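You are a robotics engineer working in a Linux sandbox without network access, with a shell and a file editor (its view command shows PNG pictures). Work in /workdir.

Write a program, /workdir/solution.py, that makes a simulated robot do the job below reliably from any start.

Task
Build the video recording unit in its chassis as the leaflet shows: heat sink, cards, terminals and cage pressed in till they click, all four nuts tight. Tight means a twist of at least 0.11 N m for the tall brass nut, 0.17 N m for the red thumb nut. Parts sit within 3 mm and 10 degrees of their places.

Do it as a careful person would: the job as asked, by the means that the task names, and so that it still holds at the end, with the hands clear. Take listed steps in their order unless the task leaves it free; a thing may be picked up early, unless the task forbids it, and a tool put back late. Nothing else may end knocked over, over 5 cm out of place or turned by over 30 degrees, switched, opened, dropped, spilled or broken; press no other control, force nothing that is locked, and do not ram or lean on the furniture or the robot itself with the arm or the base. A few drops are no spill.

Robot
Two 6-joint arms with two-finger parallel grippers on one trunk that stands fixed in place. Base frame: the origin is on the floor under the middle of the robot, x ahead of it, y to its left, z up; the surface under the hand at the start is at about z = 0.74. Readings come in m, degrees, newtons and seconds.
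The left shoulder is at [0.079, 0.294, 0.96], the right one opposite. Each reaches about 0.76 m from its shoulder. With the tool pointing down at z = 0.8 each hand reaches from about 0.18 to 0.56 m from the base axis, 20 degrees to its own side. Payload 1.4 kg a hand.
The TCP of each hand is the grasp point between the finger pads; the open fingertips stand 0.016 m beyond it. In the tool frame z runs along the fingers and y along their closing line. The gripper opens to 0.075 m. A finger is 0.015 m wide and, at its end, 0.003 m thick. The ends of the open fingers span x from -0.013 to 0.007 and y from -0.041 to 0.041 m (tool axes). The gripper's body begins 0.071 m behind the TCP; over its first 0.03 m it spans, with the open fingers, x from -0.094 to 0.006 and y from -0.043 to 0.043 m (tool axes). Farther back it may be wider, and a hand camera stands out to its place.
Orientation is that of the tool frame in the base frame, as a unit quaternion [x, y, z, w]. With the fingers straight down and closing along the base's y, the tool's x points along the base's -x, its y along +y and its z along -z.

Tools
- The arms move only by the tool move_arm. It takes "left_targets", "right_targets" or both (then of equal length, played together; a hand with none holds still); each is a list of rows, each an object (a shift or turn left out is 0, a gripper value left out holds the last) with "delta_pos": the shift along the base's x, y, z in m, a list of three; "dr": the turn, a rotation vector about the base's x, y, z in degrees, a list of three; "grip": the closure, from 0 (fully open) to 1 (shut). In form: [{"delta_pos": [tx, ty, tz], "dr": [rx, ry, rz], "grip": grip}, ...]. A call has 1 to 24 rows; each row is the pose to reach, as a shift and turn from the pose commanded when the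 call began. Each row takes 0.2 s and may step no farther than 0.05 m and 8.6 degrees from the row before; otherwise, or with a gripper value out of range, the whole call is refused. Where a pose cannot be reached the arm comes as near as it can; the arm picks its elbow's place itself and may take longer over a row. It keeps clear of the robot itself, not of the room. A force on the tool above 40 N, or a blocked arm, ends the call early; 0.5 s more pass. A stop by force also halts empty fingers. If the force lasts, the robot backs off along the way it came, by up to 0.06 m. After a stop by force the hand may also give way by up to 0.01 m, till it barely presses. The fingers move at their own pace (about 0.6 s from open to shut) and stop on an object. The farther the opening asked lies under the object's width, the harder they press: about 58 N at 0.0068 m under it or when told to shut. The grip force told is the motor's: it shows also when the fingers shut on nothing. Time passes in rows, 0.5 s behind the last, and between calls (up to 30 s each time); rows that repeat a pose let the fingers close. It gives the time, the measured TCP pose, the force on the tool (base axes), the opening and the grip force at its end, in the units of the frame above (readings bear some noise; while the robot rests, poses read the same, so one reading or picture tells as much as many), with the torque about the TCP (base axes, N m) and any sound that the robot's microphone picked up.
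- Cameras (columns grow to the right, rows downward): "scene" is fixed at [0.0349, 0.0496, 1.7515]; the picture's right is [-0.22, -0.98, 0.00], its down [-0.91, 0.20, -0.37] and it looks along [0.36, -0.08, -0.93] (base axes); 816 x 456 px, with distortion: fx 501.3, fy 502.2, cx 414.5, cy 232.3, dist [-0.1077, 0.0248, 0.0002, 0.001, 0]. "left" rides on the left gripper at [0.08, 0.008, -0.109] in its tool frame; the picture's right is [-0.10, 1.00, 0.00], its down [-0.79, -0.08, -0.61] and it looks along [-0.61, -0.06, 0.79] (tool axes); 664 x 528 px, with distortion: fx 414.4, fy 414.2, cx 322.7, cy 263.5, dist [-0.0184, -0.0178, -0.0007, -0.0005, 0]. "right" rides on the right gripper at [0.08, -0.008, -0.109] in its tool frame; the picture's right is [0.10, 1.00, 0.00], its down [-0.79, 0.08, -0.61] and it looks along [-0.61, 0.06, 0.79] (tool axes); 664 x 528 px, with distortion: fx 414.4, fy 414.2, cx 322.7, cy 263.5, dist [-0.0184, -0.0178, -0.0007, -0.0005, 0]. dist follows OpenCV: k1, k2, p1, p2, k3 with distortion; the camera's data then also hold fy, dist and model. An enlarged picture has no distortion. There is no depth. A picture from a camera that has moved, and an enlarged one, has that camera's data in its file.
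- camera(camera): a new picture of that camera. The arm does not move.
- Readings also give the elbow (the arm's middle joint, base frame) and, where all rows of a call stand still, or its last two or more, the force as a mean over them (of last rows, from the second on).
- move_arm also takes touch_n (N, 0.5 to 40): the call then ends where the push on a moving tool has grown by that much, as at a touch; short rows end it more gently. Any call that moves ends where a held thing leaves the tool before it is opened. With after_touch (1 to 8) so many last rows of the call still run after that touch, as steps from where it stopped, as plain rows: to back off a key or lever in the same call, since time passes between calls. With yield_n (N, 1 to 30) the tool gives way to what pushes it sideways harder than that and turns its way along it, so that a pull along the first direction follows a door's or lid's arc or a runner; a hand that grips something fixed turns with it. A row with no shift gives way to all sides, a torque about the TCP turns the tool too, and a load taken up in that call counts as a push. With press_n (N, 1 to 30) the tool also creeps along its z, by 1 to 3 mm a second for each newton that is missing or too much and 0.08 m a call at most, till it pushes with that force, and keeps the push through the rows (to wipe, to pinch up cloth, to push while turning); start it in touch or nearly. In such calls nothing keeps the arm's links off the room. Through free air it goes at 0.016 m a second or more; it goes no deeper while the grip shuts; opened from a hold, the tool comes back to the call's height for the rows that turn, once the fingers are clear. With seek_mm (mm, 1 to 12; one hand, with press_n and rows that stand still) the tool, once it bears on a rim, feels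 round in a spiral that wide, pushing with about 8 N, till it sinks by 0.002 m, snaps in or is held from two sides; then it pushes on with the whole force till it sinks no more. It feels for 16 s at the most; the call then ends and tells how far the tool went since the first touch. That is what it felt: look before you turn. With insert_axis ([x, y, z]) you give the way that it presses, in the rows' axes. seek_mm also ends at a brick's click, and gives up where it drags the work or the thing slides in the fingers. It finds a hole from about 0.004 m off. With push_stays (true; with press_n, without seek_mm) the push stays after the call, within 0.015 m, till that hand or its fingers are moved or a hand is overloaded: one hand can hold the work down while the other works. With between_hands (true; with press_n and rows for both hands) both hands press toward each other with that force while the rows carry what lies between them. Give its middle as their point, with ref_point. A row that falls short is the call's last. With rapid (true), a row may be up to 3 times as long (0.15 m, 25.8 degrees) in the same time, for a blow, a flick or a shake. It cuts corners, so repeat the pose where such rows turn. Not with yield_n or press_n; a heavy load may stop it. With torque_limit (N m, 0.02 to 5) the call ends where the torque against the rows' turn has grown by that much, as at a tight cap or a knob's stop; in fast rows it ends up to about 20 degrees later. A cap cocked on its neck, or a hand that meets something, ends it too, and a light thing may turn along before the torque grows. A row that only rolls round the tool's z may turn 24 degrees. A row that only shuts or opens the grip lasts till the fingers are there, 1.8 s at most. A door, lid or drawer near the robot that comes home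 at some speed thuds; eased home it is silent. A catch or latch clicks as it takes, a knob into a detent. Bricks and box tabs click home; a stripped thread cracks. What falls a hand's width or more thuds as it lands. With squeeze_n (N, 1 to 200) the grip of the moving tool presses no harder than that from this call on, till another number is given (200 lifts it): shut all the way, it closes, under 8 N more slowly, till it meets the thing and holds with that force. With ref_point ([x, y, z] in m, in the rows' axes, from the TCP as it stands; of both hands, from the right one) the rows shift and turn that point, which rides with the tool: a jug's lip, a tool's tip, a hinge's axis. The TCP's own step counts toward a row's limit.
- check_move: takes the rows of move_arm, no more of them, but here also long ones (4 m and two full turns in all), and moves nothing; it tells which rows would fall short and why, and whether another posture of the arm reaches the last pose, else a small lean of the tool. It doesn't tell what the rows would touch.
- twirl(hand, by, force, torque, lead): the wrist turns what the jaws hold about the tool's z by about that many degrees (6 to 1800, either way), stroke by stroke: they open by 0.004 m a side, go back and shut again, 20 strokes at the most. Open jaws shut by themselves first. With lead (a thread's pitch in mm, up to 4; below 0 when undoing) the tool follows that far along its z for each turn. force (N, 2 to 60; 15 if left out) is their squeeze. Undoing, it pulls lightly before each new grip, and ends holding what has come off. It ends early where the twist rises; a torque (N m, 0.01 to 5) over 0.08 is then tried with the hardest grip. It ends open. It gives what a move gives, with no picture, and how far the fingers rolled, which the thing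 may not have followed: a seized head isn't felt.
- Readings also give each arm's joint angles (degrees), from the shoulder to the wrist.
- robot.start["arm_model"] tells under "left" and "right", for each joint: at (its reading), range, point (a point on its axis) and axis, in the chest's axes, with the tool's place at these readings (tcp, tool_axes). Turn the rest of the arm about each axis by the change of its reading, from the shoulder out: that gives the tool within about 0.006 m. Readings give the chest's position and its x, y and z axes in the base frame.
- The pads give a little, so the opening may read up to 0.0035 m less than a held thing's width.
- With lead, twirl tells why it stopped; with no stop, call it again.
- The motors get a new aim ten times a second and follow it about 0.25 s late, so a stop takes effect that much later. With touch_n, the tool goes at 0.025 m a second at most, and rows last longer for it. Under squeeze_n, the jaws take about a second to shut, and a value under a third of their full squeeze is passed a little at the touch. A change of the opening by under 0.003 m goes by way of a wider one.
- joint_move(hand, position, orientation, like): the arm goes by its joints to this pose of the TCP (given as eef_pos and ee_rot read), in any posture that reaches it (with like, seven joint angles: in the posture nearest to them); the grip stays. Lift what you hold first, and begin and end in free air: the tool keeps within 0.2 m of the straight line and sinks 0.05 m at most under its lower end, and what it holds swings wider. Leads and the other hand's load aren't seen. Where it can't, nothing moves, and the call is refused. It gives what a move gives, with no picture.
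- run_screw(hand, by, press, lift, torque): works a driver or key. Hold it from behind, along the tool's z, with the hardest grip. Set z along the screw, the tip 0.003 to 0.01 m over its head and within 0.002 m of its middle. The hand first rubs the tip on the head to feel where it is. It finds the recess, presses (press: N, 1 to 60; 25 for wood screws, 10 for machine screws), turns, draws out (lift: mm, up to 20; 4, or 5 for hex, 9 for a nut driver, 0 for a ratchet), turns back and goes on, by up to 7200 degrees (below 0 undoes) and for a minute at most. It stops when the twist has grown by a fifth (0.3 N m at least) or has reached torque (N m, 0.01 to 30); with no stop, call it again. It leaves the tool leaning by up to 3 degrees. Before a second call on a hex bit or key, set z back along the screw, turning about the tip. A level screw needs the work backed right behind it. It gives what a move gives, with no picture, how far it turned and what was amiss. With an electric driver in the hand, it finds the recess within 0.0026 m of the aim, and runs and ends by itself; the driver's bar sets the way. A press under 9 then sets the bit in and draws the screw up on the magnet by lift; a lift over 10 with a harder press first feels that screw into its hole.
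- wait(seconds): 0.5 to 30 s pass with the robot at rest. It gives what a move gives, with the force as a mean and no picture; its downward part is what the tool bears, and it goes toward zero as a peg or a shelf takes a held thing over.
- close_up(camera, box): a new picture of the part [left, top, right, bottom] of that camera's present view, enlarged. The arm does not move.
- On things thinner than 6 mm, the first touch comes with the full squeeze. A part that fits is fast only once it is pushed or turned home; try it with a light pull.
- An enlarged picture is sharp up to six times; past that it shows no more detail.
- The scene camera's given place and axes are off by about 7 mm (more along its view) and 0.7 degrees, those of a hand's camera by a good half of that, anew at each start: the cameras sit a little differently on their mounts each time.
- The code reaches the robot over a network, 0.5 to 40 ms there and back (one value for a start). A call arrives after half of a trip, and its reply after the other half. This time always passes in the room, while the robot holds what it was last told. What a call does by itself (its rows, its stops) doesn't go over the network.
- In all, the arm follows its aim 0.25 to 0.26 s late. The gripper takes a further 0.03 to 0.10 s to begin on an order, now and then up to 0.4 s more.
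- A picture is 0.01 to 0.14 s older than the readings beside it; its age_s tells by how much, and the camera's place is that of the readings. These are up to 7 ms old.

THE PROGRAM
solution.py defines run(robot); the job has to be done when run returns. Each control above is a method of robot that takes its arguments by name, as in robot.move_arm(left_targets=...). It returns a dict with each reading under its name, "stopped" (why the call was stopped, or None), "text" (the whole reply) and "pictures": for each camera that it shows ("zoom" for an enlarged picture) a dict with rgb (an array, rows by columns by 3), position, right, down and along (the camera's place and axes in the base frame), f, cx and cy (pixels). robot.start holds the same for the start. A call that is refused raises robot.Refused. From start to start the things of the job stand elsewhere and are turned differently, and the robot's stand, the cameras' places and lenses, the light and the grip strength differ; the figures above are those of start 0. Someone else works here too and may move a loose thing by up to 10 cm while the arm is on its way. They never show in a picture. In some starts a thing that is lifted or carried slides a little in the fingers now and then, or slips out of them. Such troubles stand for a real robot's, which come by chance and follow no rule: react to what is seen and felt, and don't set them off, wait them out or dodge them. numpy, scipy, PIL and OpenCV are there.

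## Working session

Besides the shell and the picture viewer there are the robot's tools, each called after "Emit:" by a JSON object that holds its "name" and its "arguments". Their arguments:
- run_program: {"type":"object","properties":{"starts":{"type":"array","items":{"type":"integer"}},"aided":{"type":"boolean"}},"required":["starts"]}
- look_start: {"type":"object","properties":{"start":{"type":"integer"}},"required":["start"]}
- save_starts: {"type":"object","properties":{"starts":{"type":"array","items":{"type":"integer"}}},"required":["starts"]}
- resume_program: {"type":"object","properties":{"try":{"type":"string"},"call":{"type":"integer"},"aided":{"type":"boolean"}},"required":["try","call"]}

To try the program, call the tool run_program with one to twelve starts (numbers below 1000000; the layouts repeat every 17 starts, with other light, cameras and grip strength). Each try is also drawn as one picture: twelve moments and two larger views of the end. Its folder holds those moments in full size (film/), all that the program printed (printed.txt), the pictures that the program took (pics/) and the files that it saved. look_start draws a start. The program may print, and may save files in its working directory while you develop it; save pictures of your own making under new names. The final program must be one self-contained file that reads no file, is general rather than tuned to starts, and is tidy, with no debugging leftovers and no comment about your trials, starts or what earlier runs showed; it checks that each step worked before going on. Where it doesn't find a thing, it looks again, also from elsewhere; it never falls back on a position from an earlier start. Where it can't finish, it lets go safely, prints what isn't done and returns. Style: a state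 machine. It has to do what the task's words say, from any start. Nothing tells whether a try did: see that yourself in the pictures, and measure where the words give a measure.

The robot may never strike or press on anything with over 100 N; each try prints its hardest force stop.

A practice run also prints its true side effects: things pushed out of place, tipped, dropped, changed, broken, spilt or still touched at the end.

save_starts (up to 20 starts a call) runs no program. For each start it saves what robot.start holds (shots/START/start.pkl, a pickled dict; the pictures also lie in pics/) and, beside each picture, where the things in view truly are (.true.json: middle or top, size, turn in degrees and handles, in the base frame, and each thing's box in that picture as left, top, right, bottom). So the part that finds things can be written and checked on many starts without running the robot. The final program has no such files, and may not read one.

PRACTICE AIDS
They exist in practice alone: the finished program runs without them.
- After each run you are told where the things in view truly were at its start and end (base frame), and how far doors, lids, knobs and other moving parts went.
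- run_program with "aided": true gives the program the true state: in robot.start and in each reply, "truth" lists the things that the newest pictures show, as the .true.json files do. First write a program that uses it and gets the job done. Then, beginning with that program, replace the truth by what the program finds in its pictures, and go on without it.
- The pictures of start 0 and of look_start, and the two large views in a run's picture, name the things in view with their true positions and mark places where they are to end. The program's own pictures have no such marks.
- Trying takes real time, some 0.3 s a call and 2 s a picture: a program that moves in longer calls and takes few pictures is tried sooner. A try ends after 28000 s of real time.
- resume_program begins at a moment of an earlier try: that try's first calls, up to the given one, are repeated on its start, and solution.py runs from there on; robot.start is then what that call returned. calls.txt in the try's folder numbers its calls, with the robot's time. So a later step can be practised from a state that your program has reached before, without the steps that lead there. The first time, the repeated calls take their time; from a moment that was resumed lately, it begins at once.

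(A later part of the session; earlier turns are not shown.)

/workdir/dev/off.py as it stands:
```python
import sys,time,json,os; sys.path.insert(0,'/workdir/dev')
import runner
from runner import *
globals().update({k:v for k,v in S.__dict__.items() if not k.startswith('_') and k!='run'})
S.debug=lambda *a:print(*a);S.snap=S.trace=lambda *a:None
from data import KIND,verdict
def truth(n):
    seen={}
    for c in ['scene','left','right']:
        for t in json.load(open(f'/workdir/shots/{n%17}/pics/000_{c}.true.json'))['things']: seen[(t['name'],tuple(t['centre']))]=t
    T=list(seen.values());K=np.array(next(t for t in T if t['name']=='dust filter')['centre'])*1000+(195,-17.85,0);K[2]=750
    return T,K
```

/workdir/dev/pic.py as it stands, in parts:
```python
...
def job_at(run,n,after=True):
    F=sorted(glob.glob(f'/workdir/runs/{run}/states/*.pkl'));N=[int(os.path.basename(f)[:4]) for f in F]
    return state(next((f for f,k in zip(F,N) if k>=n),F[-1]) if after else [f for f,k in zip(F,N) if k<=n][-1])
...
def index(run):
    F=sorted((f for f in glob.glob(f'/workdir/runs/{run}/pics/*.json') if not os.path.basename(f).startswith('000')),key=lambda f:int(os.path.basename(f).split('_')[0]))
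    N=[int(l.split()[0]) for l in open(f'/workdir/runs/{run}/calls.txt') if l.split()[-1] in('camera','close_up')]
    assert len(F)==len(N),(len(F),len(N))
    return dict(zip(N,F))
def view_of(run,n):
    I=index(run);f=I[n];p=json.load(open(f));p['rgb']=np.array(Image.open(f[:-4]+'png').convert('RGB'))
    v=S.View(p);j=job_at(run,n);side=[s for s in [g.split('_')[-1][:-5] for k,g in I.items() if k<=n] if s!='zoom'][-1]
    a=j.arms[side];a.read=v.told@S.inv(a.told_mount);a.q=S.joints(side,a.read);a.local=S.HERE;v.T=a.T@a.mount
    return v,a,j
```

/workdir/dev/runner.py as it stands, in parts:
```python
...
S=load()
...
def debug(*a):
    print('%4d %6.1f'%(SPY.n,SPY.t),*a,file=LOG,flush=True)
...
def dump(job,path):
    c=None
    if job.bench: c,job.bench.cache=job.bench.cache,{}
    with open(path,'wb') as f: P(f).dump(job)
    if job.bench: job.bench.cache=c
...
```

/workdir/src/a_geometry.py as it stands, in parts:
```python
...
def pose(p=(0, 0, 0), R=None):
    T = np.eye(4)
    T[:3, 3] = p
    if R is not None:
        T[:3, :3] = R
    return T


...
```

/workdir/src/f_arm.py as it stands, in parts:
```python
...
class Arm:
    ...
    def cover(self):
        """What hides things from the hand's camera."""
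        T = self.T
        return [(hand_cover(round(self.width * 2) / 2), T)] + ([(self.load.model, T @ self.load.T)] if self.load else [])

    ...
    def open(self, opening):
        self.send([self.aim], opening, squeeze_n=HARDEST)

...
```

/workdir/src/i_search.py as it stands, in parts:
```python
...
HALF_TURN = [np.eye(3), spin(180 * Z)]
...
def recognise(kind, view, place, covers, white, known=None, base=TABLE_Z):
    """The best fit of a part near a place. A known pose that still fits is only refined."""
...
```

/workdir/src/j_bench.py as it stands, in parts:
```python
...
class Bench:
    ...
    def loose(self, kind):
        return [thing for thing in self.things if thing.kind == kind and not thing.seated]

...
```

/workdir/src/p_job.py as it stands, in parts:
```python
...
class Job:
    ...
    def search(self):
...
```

View /workdir/tmp/a.png

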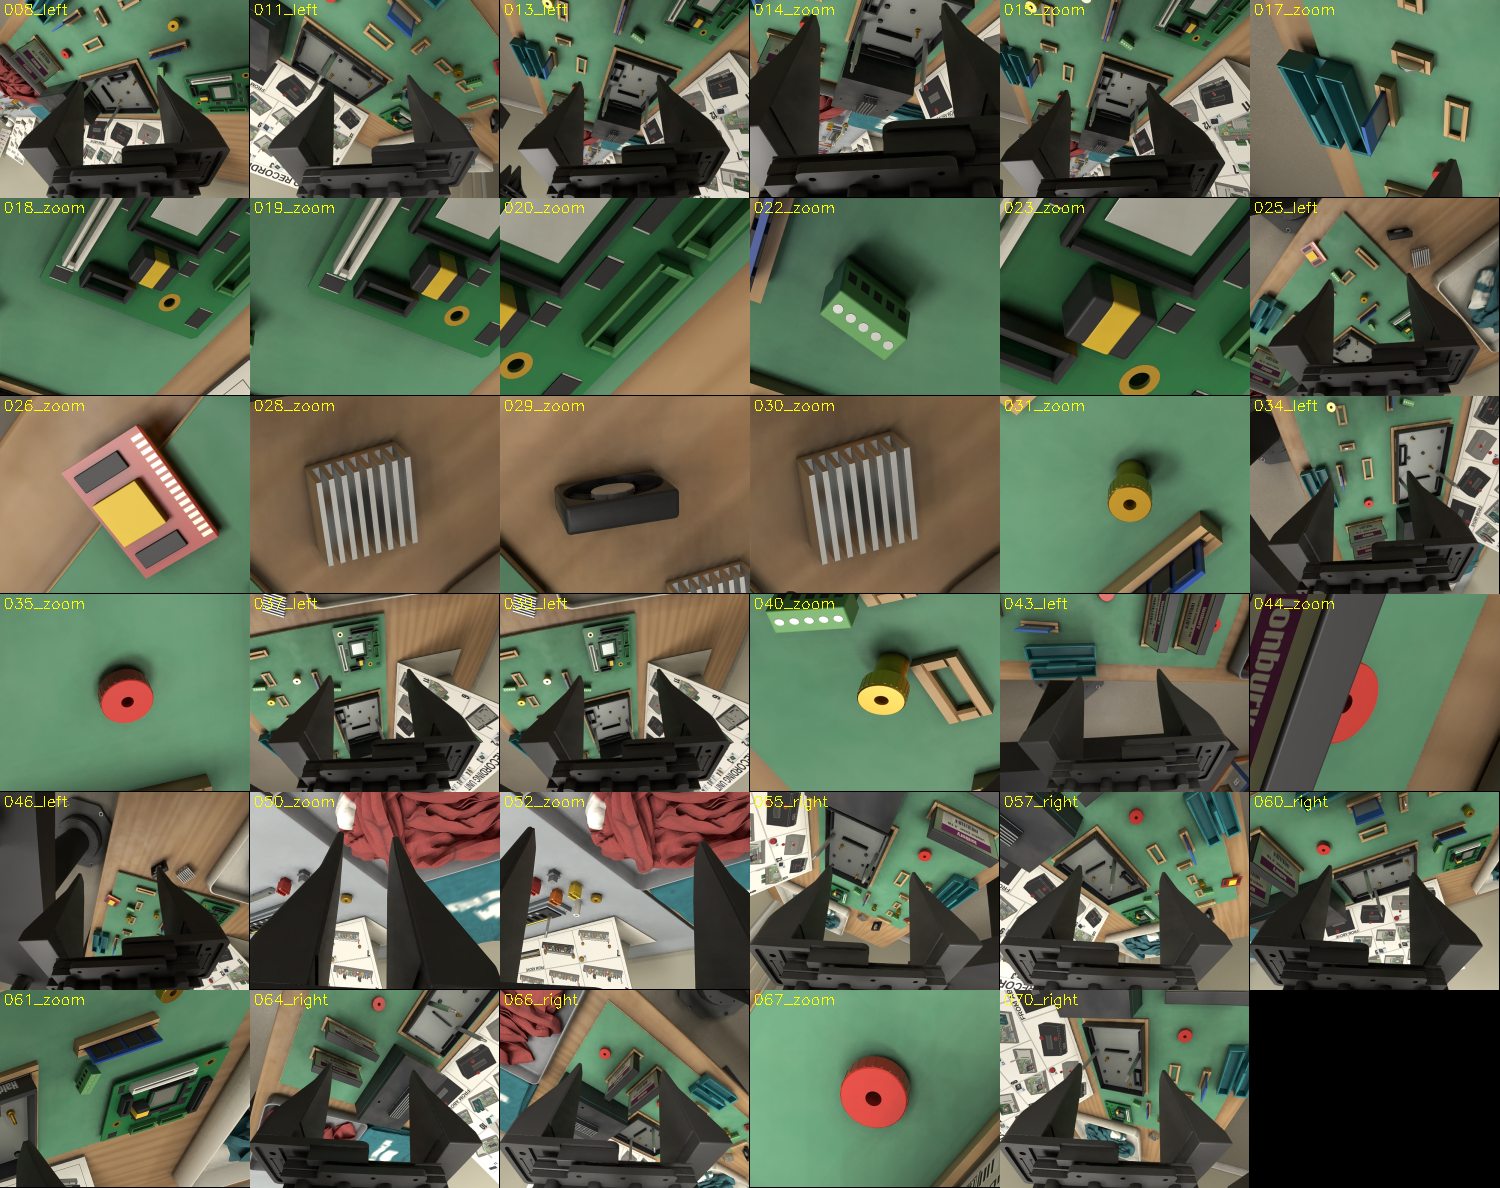

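View /workdir/tmp/b.png

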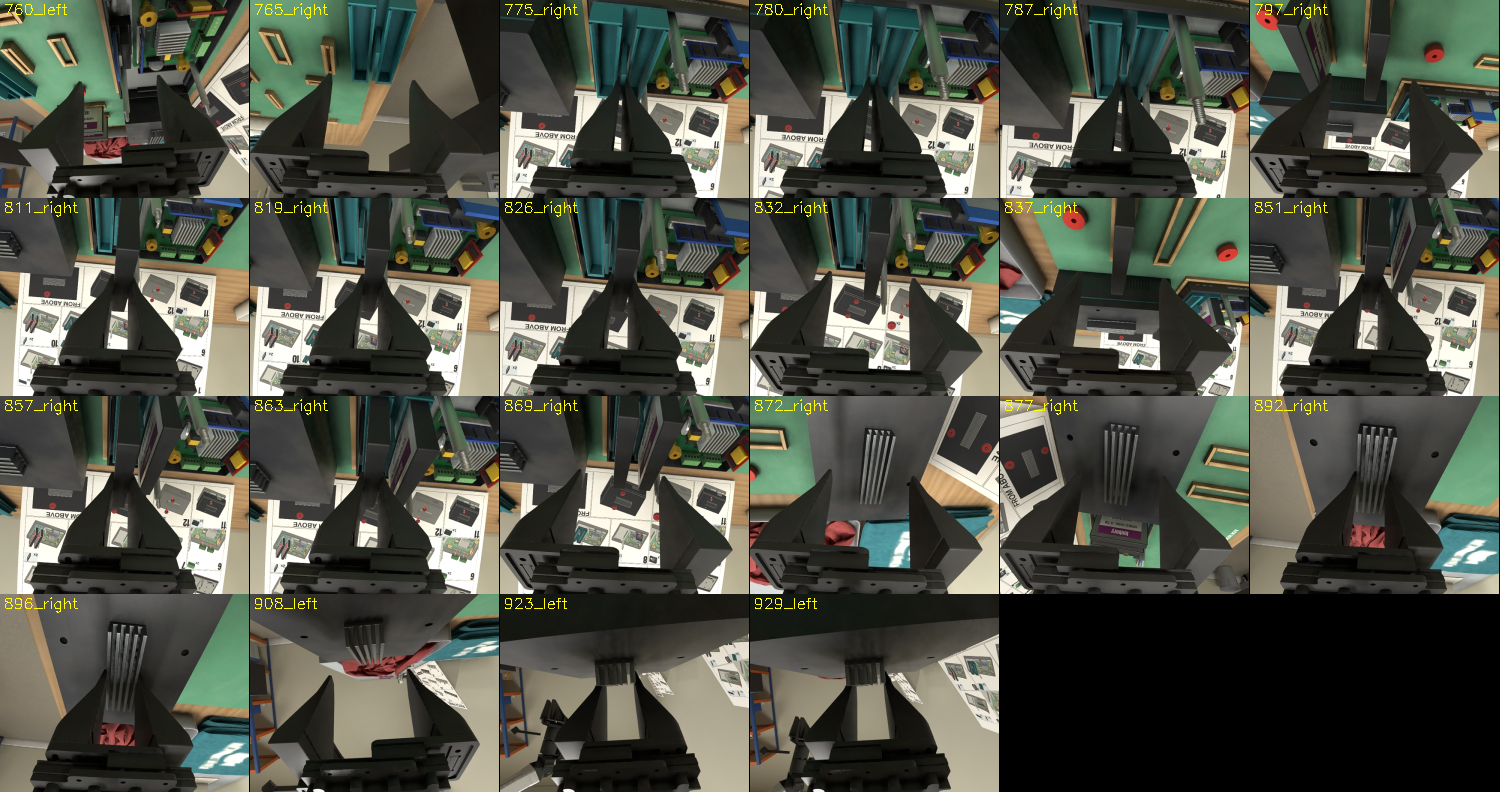

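```bash
cd /workdir; cat dev/pic.py; cat dev/runner.py; grep -n "lid" src/b_models.py; ls runs/030_start85 runs/030_start85/states | head -30; grep -h "lead lid" runs/030_start*/debug.txt | head -30
```

```text
"""Program pictures with calibrated world poses."""
import sys;sys.path.insert(0,'/workdir/dev')
from runner import *
import functools
S.debug=lambda *a:None;S.snap=lambda *a:None;S.trace=lambda *a:None
@functools.lru_cache(4)
def state(f): return restore(f)
def job_at(run,n,after=True):
    F=sorted(glob.glob(f'/workdir/runs/{run}/states/*.pkl'));N=[int(os.path.basename(f)[:4]) for f in F]
    return state(next((f for f,k in zip(F,N) if k>=n),F[-1]) if after else [f for f,k in zip(F,N) if k<=n][-1])
@functools.cache
def index(run):
    F=sorted((f for f in glob.glob(f'/workdir/runs/{run}/pics/*.json') if not os.path.basename(f).startswith('000')),key=lambda f:int(os.path.basename(f).split('_')[0]))
    N=[int(l.split()[0]) for l in open(f'/workdir/runs/{run}/calls.txt') if l.split()[-1] in('camera','close_up')]
    assert len(F)==len(N),(len(F),len(N))
    return dict(zip(N,F))
def view_of(run,n):
    I=index(run);f=I[n];p=json.load(open(f));p['rgb']=np.array(Image.open(f[:-4]+'png').convert('RGB'))
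    v=S.View(p);j=job_at(run,n);side=[s for s in [g.split('_')[-1][:-5] for k,g in I.items() if k<=n] if s!='zoom'][-1]
    a=j.arms[side];a.read=v.told@S.inv(a.told_mount);a.q=S.joints(side,a.read);a.local=S.HERE;v.T=a.T@a.mount
    return v,a,j
"""Runs the src modules with debugging output, state pickles and resume."""
from dbg import *
import os,time,io,json,traceback
S=load()
from data import KIND
CFG=json.load(open('/workdir/dev/cfg.json'))
class Spy:
    def __init__(s,r): s.r=r;s.start=r.start;s.Refused=r.Refused;s.n=0;s.pics=0;s.t=r.start.get('t',0);s.truth={};s.see(r.start)
    job=None
    def kit(s,j):
        k=S.inv(j.bench.trunk)[:3,3]-(560,-13,750);return np.r_[np.round(k[:2]/50)*50,0]+(560,-12.85,750)
    def see(s,x):
        s.t=x.get('t',s.t)
        if x.get('truth'): s.last_truth=x['truth']
    def __getattr__(s,k):
        def f(**kw):
            s.n+=1;x=getattr(s.r,k)(**kw);s.see(x);s.pics+=k in('camera','close_up')
            odd=[l for l in x['text'].split('\n') if l.strip() and not l.startswith(('left_','right_','chest','t:','left joints allow','right joints allow','stops so far','heard'))]
            if k not in('camera','close_up') and odd: debug('  !!',k,odd[0][:150])
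            s.last=x
            if x.get('truth') and k=='close_up' and s.job and s.job.todo and s.job.state.value in('align','lower','inspect','locate','approach','reach_nut'):
                j=s.job;T=[t for t in x['truth'] if KIND.get(t['name'])==j.todo[0].kind];f=[t for t in x['truth'] if t['name']=='dust filter']
                for t in T[:2]: debug('     true',np.round(1000*np.array(t['centre'])-s.kit(j),1).tolist(),'yaw',t['yaw'],'tilt',t['tilt'],np.round(1000*np.array(t['foot_top_z'])-750).tolist())
            return x
        return f
SPY=None;LOG=None;NS=[0]
def debug(*a):
    print('%4d %6.1f'%(SPY.n,SPY.t),*a,file=LOG,flush=True)
def snap(name,view,items,covers=()):
    NS[0]+=1;os.makedirs('snaps',exist_ok=True)
    im=draw(S,view,items,covers);cv2.putText(im,'%d %s'%(SPY.n,name),(4,24),0,.8,(255,255,255),2)
    Image.fromarray(im).save('snaps/%04d_%03d.jpg'%(SPY.n,NS[0]%1000),quality=82)
    if CFG.get('keep'):
        v=dict(rgb=cv2.imencode('.jpg',view.rgb,[1,97])[1],f=view.f,centre=view.centre,T=view.T,name=name,items=[T for m,T in items],kinds=[next((k for k,x in S.MODELS.items() if x is m),None) for m,T in items])
        pickle.dump(v,open('snaps/%04d_%03d.pkl'%(SPY.n,NS[0]%1000),'wb'))
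TRACE=[]
def trace(arm,aims): CFG.get('keep') and TRACE.append(dict(n=SPY.n,side=arm.side,aims=np.array([S.joints(arm.side,T) for T in aims]),q=arm.q,force=arm.force,moment=arm.moment,width=arm.width,told=SPY.last[arm.side+'_joint angles']))
S.print=lambda *a:None;S.debug=debug;S.snap=snap;S.trace=trace
class P(pickle.Pickler):
    def persistent_id(s,o): return 'robot' if o is SPY else None
def dump(job,path):
    c=None
    if job.bench: c,job.bench.cache=job.bench.cache,{}
    with open(path,'wb') as f: P(f).dump(job)
    if job.bench: job.bench.cache=c
def restore(path,robot=None):
    class U(pickle.Unpickler):
        def persistent_load(s,k): return robot
    return U(open(path,'rb')).load()
def run(robot):
    global SPY,LOG
    SPY=Spy(robot);LOG=open('debug.txt','w');os.makedirs('states',exist_ok=True);S.SPY=SPY
    if SPY.t>0:
        CFG.update(CFG.get('by',{}).get(os.getcwd().split('start')[-1],{}))
        job=restore(CFG['resume'],SPY);SPY.n=int(os.path.basename(CFG['resume']).split('_')[0])
    else: job=S.Job(SPY)
    SPY.job=job
    if CFG.get('hook'): exec(open(CFG['hook']).read(),dict(S.__dict__,S=S,job=job,SPY=SPY,CFG=CFG))
    n=0
    skipped=[]
    while job.state is not S.State.DONE:
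        if job.state.value in('next_step','plan','locate','reach_nut','search','recover','give_up'): dump(job,'states/%04d_%s.pkl'%(SPY.n,job.state.value))
        if CFG.get('until') and eval(CFG['until'],dict(S.__dict__,job=job,n=n,t=SPY.t)): break
        t0=time.process_time();st=job.state
        try: job.step()
        except Exception:
            debug('CRASH',traceback.format_exc());print(traceback.format_exc()[-400:])
            job.state=S.State.DONE if st in(S.State.GIVE_UP,S.State.FINISH) or not job.bench else S.State.GIVE_UP
        n+=1
        if st is S.State.GIVE_UP and job.state is S.State.FINISH and not job.arm.load and CFG.get('go_on',1) and job.todo[0].kind!='board':
            job.now.thing and setattr(job.now.thing,'seated',True);skipped.append(job.todo.pop(0).kind);job.state=S.State.NEXT_STEP
        if time.process_time()-t0>6: debug('  slow',st.value,'%.1f'%(time.process_time()-t0))
    print('skipped',skipped,'left',[x.kind for x in job.todo]);debug('skipped',skipped,'left',[x.kind for x in job.todo])
    pickle.dump(TRACE,open('trace.pkl','wb'));dump(job,'end.pkl');debug('end',job.state.value,'pics',SPY.pics,'cpu %.0f'%time.process_time())
    print('calls',SPY.n,'t',SPY.t,'pics',SPY.pics)
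27:    return [solid for s in (-0.5, 0.5) for solid in (block((x + s * (a - wall), y), (wall, b), z, colour),
31:def chassis_solids():
33:    solids = [block((0, 0), (125, 185), (0, FLOOR_Z), "grey")]
34:    solids += fence((0, 0), (130, 190), 2.5, (0, 24.5), "black") + fence((0, 0), (146, 206), 7.7, (0, 6), "wood")
36:        solids += [barrel(at(x, y, FLOOR_Z), 3.8, 4, "brass"), barrel(at(x, y, BOARD_Z), 1.9, STUD_TOP - BOARD_Z - 1, "brass")]
38:        solids += [barrel(at(x, y, FLOOR_Z), 4.35, SHOULDER_Z - FLOOR_Z, "steel"),
41:        solids.append(barrel(at(x, y, FLOOR_Z), 3.8, floor[1] - floor[0], "black"))
43:        solids += [block((0, -60 + 29.1 * s), (60, 2.6), (FLOOR_Z, 15), "black"),
45:    solids += socket((-48, 40), (11.8, 41.7), (FLOOR_Z, 20), 2.1, 1.7, "black")
46:    return solids + socket((-58, 40), (4.4, 41.7), (FLOOR_Z, 19.7), 2.1, 1.7, "black")
57:def holder_solids():
58:    solids = [block(RAILS + (0, y, 0), (70, 6), (0, RAILS[2]), "wood") for y in (-30, 30)]
60:        solids += fence(middle, np.add(opening, 9.2), 4.6, (0, height), "wood")
61:    return solids
68:    solids = [block((0, 0), (94, 108), (0, PCB), "pcb"), block((-4, 4), (24, 24), (PCB, 2.5), "steel"),
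70:    solids += [block((x, -24), (5.25, 12), (PCB, 14.7), "black") for x in (-9.375, 3.375)]
71:    solids += slot((-38, -8), (8.4, 60.4), 8.7, "white") + slot((10, 42), (48.4, 8.4), 8.6, "black")
72:    solids += slot((-16, -40), (26, 9), 8.7, "black") + slot((-4, 4), (38.2, 38.2), 4.6, "black")
73:    solids += slot((36, 22), (11.3, 27.4), 7.4, "green") + slot((36, -10), (11.3, 27.4), 7.4, "green")
76:    solids += [block(c[:2], c[2:], (PCB, 2.05), "black") for c in chips]
77:    return Model(solids, [ring(at(x, y, BOARD_Z + PCB) - BOARD_AT, r) for x, y in STUDS for r in (2.6, 5.1)])
90:    solids = [block((0, 0), (108, 54), (0, 2.3), "teal"), block((0, 0), (44, 3.8), (2.3, 40), "teal")]
91:    return Model(solids + [s for y in (-16, 16) for s in socket((0, y), (102.2, 16.6), (2.3, 22), 2.8, 1.5, "teal")])
94:def lid_model():
96:    solids = fence((0, 0), (137, 197), 2, (0, under), "black")
97:    solids += [block((0, 0), (137, 197), (under, LID_HEIGHT), "black"), block((0, 0), (28, 89.6), (LID_HEIGHT, plate), "steel")]
98:    solids += [block((6.3 * k, 0), (2.8, 89.6), (plate, 83), "steel") for k in range(-2, 3)]
99:    return Model(solids, [ring(at(x, y, LID_HEIGHT), 3.1) for x, y in POSTS], 2.0)
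102:CHASSIS = Model(chassis_solids(), step=2.0)
103:FIXTURES = Model(holder_solids())
104:KIT = Model(CHASSIS.solids + FIXTURES.solids + [box(*MAT, (TABLE_Z, 0), "mat")], step=2.0)
108:                      Solid([(x, y, z) for x, z in ((117, TABLE_Z), (218, 260), (290, 260), (320, TABLE_Z)) for y in (-235, 196)], "paper")])
132:    "lid": lid_model(),
142:def finger_solids(width):
143:    return [Solid([(x, sign * (width / 2 + y), z) for z, back, thick in pair for x in (FINGER_FRONT, back) for y in (0, thick)],
147:def body_solids(side):
152:            Solid(cube, "hand")]
158:    return Model(finger_solids(width) + [box((-94, 6), (-43 - width / 4, 43 + width / 4), (-86, -54), "hand")], halo=1.0)
runs/030_start85:
calls.txt
debug.txt
end.pkl
film
film.png
pics
printed.txt
snaps
solution.py
states
trace.pkl

runs/030_start85/states:
0064_next_step.pkl
0064_plan.pkl
0064_search.pkl
0095_next_step.pkl
0095_plan.pkl
0095_search.pkl
0130_reach_nut.pkl
0267_next_step.pkl
0267_plan.pkl
0267_search.pkl
0308_reach_nut.pkl
0380_next_step.pkl
0380_plan.pkl
0380_search.pkl
0416_next_step.pkl
0416_plan.pkl
  13   20.5   lead lid at [  12. -152.   40.]: 0.44 c0.78 s0.71
  23   35.0   lead lid at [ -22. -185.   40.]: 0.85 c0.84 s0.66
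  12   17.3   lead lid at [  10. -152.   40.]: 0.80 c0.86 s0.93
  14   22.1   lead lid at [   2. -155.   40.]: 0.61 c0.72 s0.83
  38   61.7   lead lid at [  12. -192.   40.]: 0.84 c0.84 s0.48
  46   77.0   lead lid at [   0. -205.   40.]: 0.87 c0.71 s0.86
  13   18.5   lead lid at [   5. -152.   40.]: 0.74 c0.86 s0.90
  15   21.1   lead lid at [  -5. -160.   40.]: 0.88 c0.80 s0.85
1152 1735.8   lead lid at [-175.    5.   40.]: 0.79 c0.89 s0.94
  29   47.8   lead lid at [   0. -235.   40.]: 0.89 c0.86 s0.86
  28   49.7   lead lid at [ -12. -222.   40.]: 0.87 c0.85 s0.92
  13   21.5   lead lid at [  12. -155.   40.]: 0.52 c0.87 s0.88
  31   43.8   lead lid at [ -18. -180.   40.]: 0.81 c0.80 s0.70
  34   52.5   lead lid at [  10. -225.   40.]: 0.84 c0.82 s0.77
  14   19.4   lead lid at [  10. -150.   40.]: 0.54 c0.83 s0.75
  26   33.8   lead lid at [ -20. -185.   40.]: 0.87 c0.82 s0.84
  12   19.8   lead lid at [   5. -162.   40.]: 0.31 c0.68 s0.80
  24   41.5   lead lid at [ -20. -230.   40.]: 0.90 c0.84 s0.54
  34   52.8   lead lid at [   5. -200.   40.]: 0.82 c0.84 s0.97
  12   18.1   lead lid at [  12. -140.   40.]: 0.29 c0.69 s0.86
  28   38.1   lead lid at [  -8. -175.   40.]: 0.75 c0.83 s0.79
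```

```bash
cd /workdir; cat src/l_hands.py; sed -n 1,120p src/c_vision.py
```

```text
# ------------------------------------------------------------------------------------------- taking and putting

SQUEEZE, EMPTY = 50.0, 0.6


def within_reach(arm, T, point=(0, 0, 0)):
    """The tool pose, leant about a point of the tool as little as the arm needs to take it."""
    waist = np.radians(arm.readings(T)[0])
    poses = np.array([turned(T, sign * a * at(np.sin(waist), -np.cos(waist), 0), apply(T, point))
                      for a in np.arange(0, 25, 0.5) for sign in (1, -1)])
    spare = np.minimum(arm.reach(poses), 0.75 * LEEWAY)
    return poses[spare.argmax()]


def above(arm, relief, T, least, shell, room):
    """The lowest tool pose, at least so high above T, at which a shell has that much room."""
    for height in np.arange(least, 160, 4):
        lifted = within_reach(arm, shifted(T, height * Z), foot_of(arm, T))
        if relief.room(lifted[None], shell)[0] > room:
            break
    return lifted


def widest_gap(arm, relief, T, width, most):
    """How far each finger can stand off a part without coming near other things."""
    gaps = np.arange(1.0, min(most, (WIDEST - width) / 2) + 0.1, 0.5)
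    rooms = np.array([relief.room(T[None], hand_shell(arm.side, width + 2 * g))[0] for g in gaps])
    return gaps[np.argmax(np.minimum(gaps, rooms + 0.5) + 0.01 * gaps)]


def way_down(arm, relief, T, height):
    """The sideways shift that leaves the hand and its load the most room as they come down to a height over T."""
    shifts = np.array([0 * X] + [r * spin(a * Z) @ X for r in (4, 8) for a in range(0, 360, 45)])
    rooms = [relief.room(np.array([shifted(T, shift + h * Z) for h in np.arange(height, height + 90, 12)]), arm.shell()).min()
             for shift in shifts]
    return shifts[np.argmax(np.minimum(rooms, 6) - 0.1 * np.linalg.norm(shifts, axis=1))]


def feasible(arm, relief, T, width):
    """Whether the arm can take a tool pose with the fingers that far apart."""
    return arm.reach(T[None])[0] > 0.5 and relief.room(T[None], hand_shell(arm.side, width) * np.float32([1, 1, 1, 0]))[0] > -0.3


def rise(arm, height):
    arm.settle(within_reach(arm, shifted(arm.T, height * Z)), 5, 2)


def look_at(bench, arm, thing):
    """A picture enlarged to the place where a part was last known to lie."""
    return bench.look(arm, around(thing.middle, 1.4 * thing.model.radius + 5))[0]


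def descend(arm, tool, height):
    """Comes straight down to a tool pose from that high above it."""
    arm.settle(within_reach(arm, shifted(tool, height * Z)))
    arm.glide([tool], 5.0)
    for _ in range(2):
        if arm.miss(tool)[2] > -3.5 and np.abs(arm.miss(tool)).max() > 1.3:
            arm.glide([tool])
    debug(f"  at grip: miss {arm.miss(tool).round(1)} {gap(tool, arm.T)[1]:.1f} force {arm.force}")  #d
    if np.abs(arm.miss(tool)).max() > 3:
        raise Trouble("the fingers did not get round the part")


def shut_on(arm, width):
    return max(width - 3.3, 0.25 * width) < arm.width < width + 2.5


def take(bench, arm, thing, move):
    """From above the part: goes down round it, shuts the fingers and lifts it."""
    tool, model = move.start @ move.pick, thing.model
    arm.open(move.width + 2 * widest_gap(arm, bench.relief(thing), tool, move.width, 6))
    tips = apply(tool, FINGER_TIP)[:, 2].min()
    descend(arm, tool, apply(move.start, model.corners)[:, 2].max() + 6 - tips)
    x, _, z, _, turn, _ = difference(inv(move.start @ move.grip) @ arm.T, HERE)
    arm.close(SQUEEZE)
    debug(f"  closed: width {arm.width:.1f} of {move.width:.1f} squeeze {arm.squeeze} miss {arm.miss(tool).round(1)}")  #d
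    askew = angle(move.pick[:3, 1], move.grip[:3, 1])
    if not shut_on(arm, move.width + 0.2 * askew):
        raise Trouble(f"the fingers did not close on the {thing.kind}")
    bench.things.remove(thing)
    arm.load = Thing(thing.kind, inv(move.grip @ pose((x, 0, z), spin(turn * Y))))
    arm.anchor = arm.load.T
    rise(arm, 22 + 0.017 * askew * model.radius)


def look_at_load(bench, arm):
    """Learns from one pair of pictures where the arm is and how the part sits in its fingers.
    Tells whether the part has slid from where the fingers took it."""
    load, model, T = arm.load, arm.load.model, arm.T
    if arm.width < EMPTY:
        raise Trouble(f"the {load.kind} has slipped out")
    view, _ = bench.look(arm, around(apply(T, load.middle), 1.3 * model.radius + 14))
    covers = arm.cover()[:1] + bench.covers(view.T[:3, 3], apply(T, load.middle), model.radius + 10)
    view.T, covers = arm.mount, [(other, inv(arm.T) @ where) for other, where in covers]
    blurs, tcp = (1.2, 0.8, 0.5, 0.3, max(0.22, model.radius / 300)), np.zeros(3)
    tilt = 0.35 if arm.width < 30 else 1.0
    found = fit(model, [view], load.T, trust((1.2, 0.2, 1.2), (tilt, 2.5, tilt)), blurs, covers, tcp, arm.anchor)
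    starts = slide(model, view, [turned(load.T, a * Y, tcp) for a in range(-30, 31, 6)], 14, 0.7, covers)[:3]
    other = max([found] + [fit(model, [view], start, trust((5, 0.25, 5), (tilt, 12, tilt)), blurs, covers, tcp, arm.anchor)
                           for _, start in starts], key=lambda f: f.score)
    here, there = (apply(each.T, model.middle) for each in (found, other))
    odds = 1.5 if abs(angle(there - here + 1e-9, here - view.T[:3, 3]) - 90) > 63 and gap(found.T, other.T)[1] < 8 else 1.15
    slid = other.score > found.score + 0.06 and evidence(model, other, view, covers) > odds * evidence(model, found, view, covers)
    debug(f"  held {found.score:.2f}/{other.score:.2f} e{evidence(model, found, view, covers):.0f}/{evidence(model, other, view, covers):.0f} from anchor {difference((other if slid else found).T @ inv(arm.anchor), HERE).round(1)}", "SLID" * slid)  #d
    load.T = other.T if slid else found.T
    arm.anchor = load.T if slid else arm.anchor
    snap(f"held {found.score:.2f}/{other.score:.2f}", view, [(model, load.T), (bench.unit(), inv(arm.T))], covers + [(model, load.T)])  #d
    return slid


def foot_of(arm, T=None):
    """The point of the tool's frame that is level with the load's lowest point and under its middle, now or at T.
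    Of an empty hand it is the TCP."""
    if arm.load is None:
        return np.zeros(3)
    T = arm.T if T is None else T
    held, model = T @ arm.load.T, arm.load.model
    return apply(inv(T), [*apply(held, model.middle)[:2], apply(held, model.corners)[:, 2].min()])


def hold_at(arm, goal, height=0.0):
    """The tool pose that holds the load so far above a pose."""
    return shifted(like(arm.load.kind, goal, arm.T @ arm.load.T), height * Z) @ inv(arm.load.T)


def load_offset(arm, goal):
    """The shift and turn by which the load is off a pose."""
    held = arm.T @ arm.load.T
    return difference(held, like(arm.load.kind, goal, held))


def push(arm, T, force, slant=0.0):
    """Presses the load down with a force, slanted by a share of the hand's lean, while the tool keeps to T."""
    foot = foot_of(arm)
    done = arm.steer([arm.posture(T, force * unit(slant * T[:3, 2] - (1 - slant) * Z), foot)], 0, 0)
    debug(f"   push {force:.0f}: off {(-arm.miss(T, foot)).round(1)} turn {difference(arm.T, T)[3:].round(1)} F {arm.force} w {arm.width:.1f} {arm.heard}")  #d
    return done


def wiggle(arm, T, force, sideways):
    """Rubs the load round a pose under a light push, so that it finds its way in."""
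    foot = foot_of(arm)
    pulls = [spin(a * Z) @ X * sideways * min(a / 900, (1440 - a) / 120, 1) for a in range(60, 1441, 60)]
    arm.steer([arm.posture(T, pull - force * Z, foot) for pull in pulls], 0)
    debug(f"   wiggle: off {(-arm.miss(T, foot)).round(1)} turn {difference(arm.T, T)[3:].round(1)} {arm.heard}")  #d


def play_of(arm):
    """How far the load's foot strays when it is tugged to either side."""
    T, foot, strays = arm.T, foot_of(arm), []
    for pull in (3, -3, 0):
        arm.steer([arm.posture(T, pull * unit(T[:3, 1] * (1, 1, 0)) - Z, foot)], 0, checked=False)
        strays.append(np.hypot(*arm.miss(T, foot)[:2]))
    debug(f"   tug {np.round(strays, 1)}")  #d
    return max(strays)


def withdraw(bench, arm):
    """Rises clear with empty fingers and opens them."""
    arm.unload()
    arm.settle(above(arm, bench.relief(), arm.T, 20, swept_shell(arm.side, arm.width), 3), 5, 2)
    arm.open(WIDEST)


def part_fingers(bench, arm, but=None):
    """Stops pressing and opens the fingers as far as there is room."""
    arm.steer([arm.q], 0)
    width = arm.width + 1.2
    arm.open(width + 2 * widest_gap(arm, bench.relief(but), arm.T, width, 5))


def let_go(bench, arm):
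    """Opens the fingers. Gives the part as it should now lie."""
    thing = Thing(arm.load.kind, arm.T @ arm.load.T)
    arm.unload()
    part_fingers(bench, arm)
    bench.things.append(thing)
    return thing

# ------------------------------------------------------------------------------------------------------ vision

EDGE_CONTRAST, EDGE_BIAS = 0.02, 0.25
DIRECTIONS = 8
HAND_SIZE, HAND_FOCUS, HAND_CENTRE = np.array([664, 528]), 414.4, np.array([322.7, 263.5])


# Each colour is a mixture: weight, then mean and spread of red less green, blue less green and brightness.
# All are logarithms, taken relative to the mat as the same camera shows it.
PALETTE = {
    "mat": [(1, 0, 0, -.02, .04, .03, .2)],
    "table": [(1, .56, -.03, .06, .04, .05, .22)],
    "wood": [(.25, .35, -.13, -.64, .14, .09, .44), (.75, .54, -.08, -.02, .04, .05, .32)],
    "green": [(.41, -.08, -.31, -.85, .14, .06, .34), (.59, -.03, -.21, 0, .06, .07, .24)],
    "pcb": [(.19, .08, .03, -.29, .13, .09, .45), (.81, -.31, -.2, -.54, .12, .06, .25)],
    "brass": [(.17, .76, -1.04, -.95, .07, .25, .29), (.44, .62, -.78, -.46, .04, .1, .34),
              (.07, .47, -.53, .46, .07, .11, .21), (.32, .25, -.89, -.96, .09, .19, .25)],
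    "yellow": [(.79, .53, -.72, .14, .03, .2, .28), (.21, .67, -.86, -.86, .11, .18, .36)],
    "red": [(.29, .99, .21, .08, .2, .03, .24), (.26, 1.13, -.05, -.93, .24, .07, .34), (.45, 1.43, .13, -.33, .1, .05, .23)],
    "teal": [(.3, -.33, .11, -1.08, .09, .06, .29), (.39, -.57, .26, -1.24, .12, .05, .33), (.31, -.21, .26, -.22, .17, .03, .28)],
    "blue": [(1, 0, .63, -.47, .13, .14, .38)],
    "steel": [(.16, .52, -.07, -.39, .06, .08, .31), (.62, .35, .2, -.13, .04, .05, .57), (.22, .14, .03, -.34, .15, .05, .3)],
    "black": [(.4, .29, .08, -1.09, .15, .09, .48), (.6, .37, .24, -.57, .03, .04, .31)],
    "white": [(1, .34, .15, .08, .06, .06, .44)],
    "label": [(.73, .31, .08, -.27, .1, .07, .29), (.13, .53, .13, -.55, .1, .21, .34), (.14, 1, .69, -.92, .1, .09, .23)]}
COLOURS = list(PALETTE)
TINT_LOW, TINT_STEP, TINT_BINS = np.float32([-1, -1.8, -2.2]), np.float32([0.04, 0.04, 0.25]), (75, 80, 14)
COLOUR_WEIGHT = 0.1


def shades(rgb):
    return np.log(np.asarray(rgb, np.float32) + 10)


@functools.cache
def odds_table():
    """For each tint and each colour: how much likelier the tint is for that colour than for the ground (-1 to 1)."""
    tints = TINT_LOW + TINT_STEP * (np.indices(TINT_BINS).reshape(3, -1).T + 0.5)
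    chances = []
    for parts in map(np.array, PALETTE.values()):
        spread = np.hypot(parts[:, 4:], (0.03, 0.03, 0.1))
        far = (((tints[:, None] - parts[:, 1:4]) / spread) ** 2).sum(2)
        chances.append((1 + far / 6) ** -4.5 @ (parts[:, 0] / spread.prod(1)))
    chances = np.array(chances).T + 0.1
    plain = chances[:, :3] @ (0.5, 0.3, 0.1) + 0.1 * chances[:, 3:].mean(1)
    return np.tanh(0.35 * np.log(chances / plain[:, None])).astype(np.float32)


def colour_odds(rgb, white):
    x = shades(rgb) - np.float32(white)
    tints = np.stack([x[..., 0] - x[..., 1], x[..., 2] - x[..., 1], x.mean(-1)], -1)
    bins = np.clip((tints - TINT_LOW) / TINT_STEP, 0, np.subtract(TINT_BINS, 1)).astype(np.int32)
    return odds_table()[np.ravel_multi_index(np.moveaxis(bins, -1, 0), TINT_BINS)]


def edge_strength(J, direction):
    """How clearly each pixel of a structure tensor lies on an edge whose normal has that angle (radians)."""
    across = J @ np.float32([np.cos(direction) ** 2, np.sin(2 * direction), np.sin(direction) ** 2])
    return across / (across + (2 * EDGE_CONTRAST) ** 2) * (across / (J[..., 0] + J[..., 2] + 1e-9)) ** 3


class View:
    """A pinhole picture. T is the pose of its camera in whatever frame the caller works in."""

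    def __init__(self, picture, T=None):
        self.rgb = picture["rgb"]
        self.f, self.centre = picture["f"], np.array([picture["cx"], picture["cy"]])
        if "dist" in picture:
            given, wanted = (np.array([[self.f, 0, self.centre[0]], [0, fy, self.centre[1]], [0, 0, 1]])
                             for fy in (picture["fy"], self.f))
            maps = cv2.initUndistortRectifyMap(given, np.asarray(picture["dist"]), None, wanted,
                                               self.rgb.shape[1::-1], cv2.CV_32FC1)
            self.rgb = cv2.remap(self.rgb, *maps, cv2.INTER_CUBIC, borderMode=cv2.BORDER_REPLICATE)
        self.size = np.array(self.rgb.shape[1::-1])
        self.told = pose(1000 * np.asarray(picture["position"]), Rotation.from_matrix(
            np.array([picture["right"], picture["down"], picture["along"]]).T).as_matrix())
        self.T = self.told if T is None else T
        self._tensors, self._planes = {}, {}

    def pixels(self, points):
        q = apply(inv(self.T), points)
        return self.centre + self.f * q[..., :2] / np.maximum(q[..., 2:], 1.0)

    def inside(self, pixels, margin=3):
        return ((pixels > margin) & (pixels < self.size - 1 - margin)).all(-1)

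    def rays(self, pixels):
        d = (np.asarray(pixels, float) - self.centre) / self.f
        return np.concatenate([d, np.ones_like(d[..., :1])], -1) @ self.T[:3, :3].T

    def on_level(self, pixels, z):
        d = self.rays(pixels)
        return self.T[:3, 3] + d * (z - self.T[2, 3]) / np.minimum(d[..., 2:], -0.05)

    def redrawn(self, R, f, size):
        """The picture as a camera in the same place would show it, with other axes, focal length and size."""
        other = copy.copy(self)
        other.T, other.f, other.size = pose(self.T[:3, 3], R), f, np.array([size, size])
        other.centre, other._tensors, other._planes = (other.size - 1) / 2, {}, {}
        source, target = (np.array([[v.f, 0, v.centre[0]], [0, v.f, v.centre[1]], [0, 0, 1]]) @ v.T[:3, :3].T
                          for v in (self, other))
        other.rgb = cv2.warpPerspective(cv2.GaussianBlur(self.rgb, (0, 0), max(0.4 * self.f / f, 0.3)),
                                        target @ np.linalg.inv(source), (size, size), borderMode=cv2.BORDER_REPLICATE)
        return other

    def smooth(self):
        return cv2.blur(self.rgb, (3, 3))

    def tensor(self, level):
        """The colour structure tensor of the picture, halved so many times."""
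        if level not in self._tensors:
            image = np.log(self.rgb.astype(np.float32) + 25)
            for _ in range(level):
                image = cv2.pyrDown(image)
            image = cv2.GaussianBlur(image, (0, 0), 0.8 if level == 0 else 0.4)
            gx, gy = (cv2.Scharr(image, cv2.CV_32F, *d, scale=1 / 32) for d in ((1, 0), (0, 1)))
            self._tensors[level] = np.dstack([(a * b).mean(2) for a, b in ((gx, gx), (gx, gy), (gy, gy))])
        return self._tensors[level]
```

```bash
cd /workdir; ls runs | grep -E "^02[6-9]" | tr '\n' ' '; cat > tmp/lid1.py <<'E'
import sys;sys.path.insert(0,'/workdir/dev')
from off import *
from pic import *
from builtins import print
import re
S.debug=lambda *a:None
out=[]
for run in sys.argv[2:]:
    run=os.path.basename(run)
    try: I=index(run)
    except Exception as e: print(run,e);continue
    step=None;st=int(run.split('start')[1]);moved=False
    for l in open(f'/workdir/runs/{run}/debug.txt'):
        w=l.split()
        if len(w)<3 or not w[0].isdigit(): continue
        n=int(w[0])
        if w[2]=='==': step=w[3]
        if step=='lid' and 'closed:' in l: moved=True
        if moved or n not in I: continue
        m=re.search(r'lead lid at \[(.*?)\]: (\S+) c(\S+) s(\S+)',l)
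        if m and float(m[2])>0.64 and float(m[4])>0.4: place=np.array(list(map(float,m[1].split())));what='lead'
        elif step=='lid' and w[2]=='seen' and w[3]!='at': place=None;what='seen'
        else: continue
        v,a,j=view_of(run,n)
        if place is None:
            jb=job_at(run,n,False);lid=jb.bench.loose('lid')[0];place=lid.middle;bench=jb.bench
        else: bench=j.bench;lid=(bench.loose('lid') or [None])[0]
        a.width=75
        covers=a.cover()+bench.covers(v.T[:3,3],place,180,lid)
        f=S.recognise('lid',v,place,covers,a.white)
        yaw=np.degrees(np.arctan2(f.T[1,0],f.T[0,0]))
        T=f.T if (abs(yaw)>90)==(st%17 in(0,1)) else f.T@S.pose(R=S.HALF_TURN[1])
        print(run,n,what,'%.2f'%f.score,round(yaw),'ok' if T is f.T else 'WRONG',flush=True)
        v._tensors={};v._planes={}
        out.append(dict(run=run,n=n,what=what,view=v,T=T,covers=covers,score=f.score))
pickle.dump(out,open(sys.argv[1],'wb'))
E
(python tmp/lid1.py tmp/lid_a.pkl runs/030_start* runs/028_start* > tmp/lid_a.txt 2>&1 &) ; python tmp/lid1.py tmp/lid_b.pkl runs/029_start* runs/027_start* > tmp/lid_b.txt 2>&1; sleep 20; cat tmp/lid_a.txt tmp/lid_b.txt | cut -c1-150 | awk '{printf "%s | ", $0}' | sed 's/_start/_/g' | fold -w 230
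```

```text
026_start0 026_start1 026_start10 026_start11 026_start12 026_start13 026_start14 026_start2 026_start4 026_start5 026_start6 026_start7 027_start15 027_start16 027_start18 027_start19 027_start21 027_start22 027_start23 027_start24 027_start3 027_start30 027_start8 027_start9 028_start17 028_start20 028_start25 028_start26 028_start35 028_start36 028_start41 028_start47 028_start52 028_start53 028_start58 028_start64 029_start68 029_start69 029_start70 029_start71 029_start72 029_start73 029_start74 029_start75 029_start77 029_start78 029_start79 029_start81 030_100 23 lead 0.84 0 ok | 030_100 826 seen 0.62 -6 ok | 030_101 12 lead 0.82 0 ok | 030_101 877 seen 0.92 180 WRONG | 030_85 38 lead 0.82 171 ok | 030_85 46 lead 0.87 170 ok | 030_85 879 seen 0.88 170 ok | 030_86 13 lead 0.75 17
9 ok | 030_86 942 seen 0.91 179 ok | 030_86 945 seen 0.35 89 WRONG | 030_87 15 lead 0.87 0 ok | 030_87 1113 seen 0.89 0 ok | 030_88 29 lead 0.88 0 ok | 030_88 765 seen 0.30 111 WRONG | 030_91 28 lead 0.87 0 ok | 030_91 831 seen 0.
37 89 ok | 030_93 31 lead 0.80 0 ok | 030_93 1037 seen 0.90 0 ok | 030_96 34 lead 0.83 0 ok | 030_96 897 seen 0.43 -72 ok | 030_97 26 lead 0.85 0 ok | 030_97 866 seen 0.42 86 ok | 030_98 24 lead 0.89 0 ok | 030_98 34 lead 0.82 0 o
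k | 030_98 858 seen 0.32 -105 WRONG | 030_99 28 lead 0.76 0 ok | 030_99 936 seen 0.88 0 ok | 028_17 12 lead 0.82 171 ok | 028_17 256 seen 0.88 170 ok | 028_20 29 lead 0.86 0 ok | 028_20 54 seen 0.41 -72 ok | 028_25 14 lead 0.81 0 
ok | 028_25 280 seen 0.64 1 ok | 028_25 285 seen 0.89 0 ok | 028_25 296 seen 0.87 0 ok | 028_25 301 seen 0.60 4 ok | 028_25 306 seen 0.47 104 WRONG | 028_26 12 lead 0.83 0 ok | 028_26 64 seen 0.85 0 ok | 028_35 34 lead 0.82 179 ok
 | 028_35 60 seen 0.34 91 ok | 028_35 63 seen 0.30 -109 ok | 028_36 43 lead 0.87 0 ok | 028_36 314 seen 0.88 0 ok | 028_36 317 seen 0.88 0 ok | 028_36 321 seen 0.90 0 ok | 028_41 35 lead 0.87 0 ok | 028_41 67 seen 0.92 0 ok | 028_
41 70 seen 0.90 0 ok | 028_41 73 seen 0.89 0 ok | 028_47 12 lead 0.82 0 ok | 028_47 134 seen 0.30 113 WRONG | 028_52 32 lead 0.87 179 ok | 028_52 94 seen 0.39 82 WRONG | 028_53 30 lead 0.75 0 ok | 028_53 48 lead 0.92 0 ok | 028_53
 233 seen 0.54 -157 WRONG | 028_58 35 lead 0.87 0 ok | 028_58 83 seen 0.93 0 ok | 028_58 86 seen 0.93 0 ok | 028_58 90 seen 0.91 0 ok | 028_64 52 lead 0.86 0 ok | 028_64 295 seen 0.41 -81 ok | 029_68 39 lead 0.84 171 ok | 029_68 8
72 seen 0.90 171 ok | 029_69 46 lead 0.83 179 ok | 029_69 1059 seen 0.93 179 ok | 029_69 1062 seen 0.92 179 ok | 029_69 1065 seen 0.59 150 ok | 029_70 47 lead 0.91 0 ok | 029_70 1214 seen 0.90 0 ok | 029_70 1230 seen 0.87 0 ok | 0
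29_70 1233 seen 0.87 0 ok | 029_71 26 lead 0.89 0 ok | 029_71 765 seen 0.39 -72 ok | 029_72 12 lead 0.70 180 WRONG | 029_72 845 seen 0.74 180 WRONG | 029_73 29 lead 0.77 0 ok | 029_73 873 seen 0.89 0 ok | 029_74 38 lead 0.90 0 ok 
| 029_74 757 seen 0.38 113 WRONG | 029_75 52 lead 0.91 0 ok | 029_75 834 seen 0.90 0 ok | 029_75 836 seen 0.91 0 ok | 029_75 838 seen 0.92 0 ok | 029_77 13 lead 0.82 0 ok | 029_77 807 seen 0.93 -180 WRONG | 029_78 29 lead 0.85 0 o
k | 029_78 738 seen 0.34 82 ok | 029_79 32 lead 0.86 0 ok | 029_79 924 seen 0.91 0 ok | 029_81 27 lead 0.86 0 ok | 029_81 783 seen 0.28 73 ok | 027_15 13 lead 0.79 0 ok | 027_15 1038 seen 0.88 0 ok | 027_16 23 lead 0.85 0 ok | 027
_16 1148 seen 0.69 3 ok | 027_16 1151 seen 0.83 0 ok | 027_16 1153 seen 0.89 0 ok | 027_18 12 lead 0.75 179 ok | 027_18 677 seen 0.91 179 ok | 027_18 681 seen 0.94 179 ok | 027_18 686 seen 0.59 73 WRONG | 027_19 13 lead 0.87 0 ok 
| 027_19 1320 seen 0.92 0 ok | 027_19 1324 seen 0.88 0 ok | 027_19 1327 seen 0.91 0 ok | 027_21 13 lead 0.57 0 ok | 027_21 1229 seen 0.89 0 ok | 027_22 55 lead 0.92 0 ok | 027_22 1023 seen 0.87 0 ok | 027_23 29 lead 0.88 0 ok | 02
7_23 905 seen 0.50 83 ok | 027_24 21 lead 0.87 0 ok | 027_24 632 seen 0.93 0 ok | 027_3 27 lead 0.86 0 ok | 027_3 860 seen 0.44 85 ok | 027_30 12 lead 0.87 0 ok | 027_8 52 lead 0.95 0 ok | 027_8 880 seen 0.89 0 ok | 027_8 884 seen
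 0.88 0 ok | 027_8 888 seen 0.92 0 ok | 027_8 891 seen 0.93 0 ok | 027_8 897 seen 0.88 0 ok | 027_8 901 seen 0.93 0 ok | 027_8 907 seen 0.89 0 ok | 027_8 910 seen 0.90 0 ok | 027_8 913 seen 0.89 0 ok | 027_8 916 seen 0.89 0 ok | 0
27_8 919 seen 0.88 0 ok | 027_8 925 seen 0.87 0 ok | 027_8 928 seen 0.88 0 ok | 027_8 932 seen 0.90 0 ok | 027_8 937 seen 0.91 0 ok | 027_8 950 seen 0.90 0 ok | 027_8 954 seen 0.87 0 ok | 027_8 960 seen 0.94 0 ok | 027_8 964 seen 
0.85 0 ok | 027_8 968 seen 0.87 0 ok | 027_8 971 seen 0.88 0 ok | 027_9 12 lead 0.66 0 ok | 027_9 1010 seen 0.85 -1 ok | 027_9 1013 seen 0.85 0 ok | 
```

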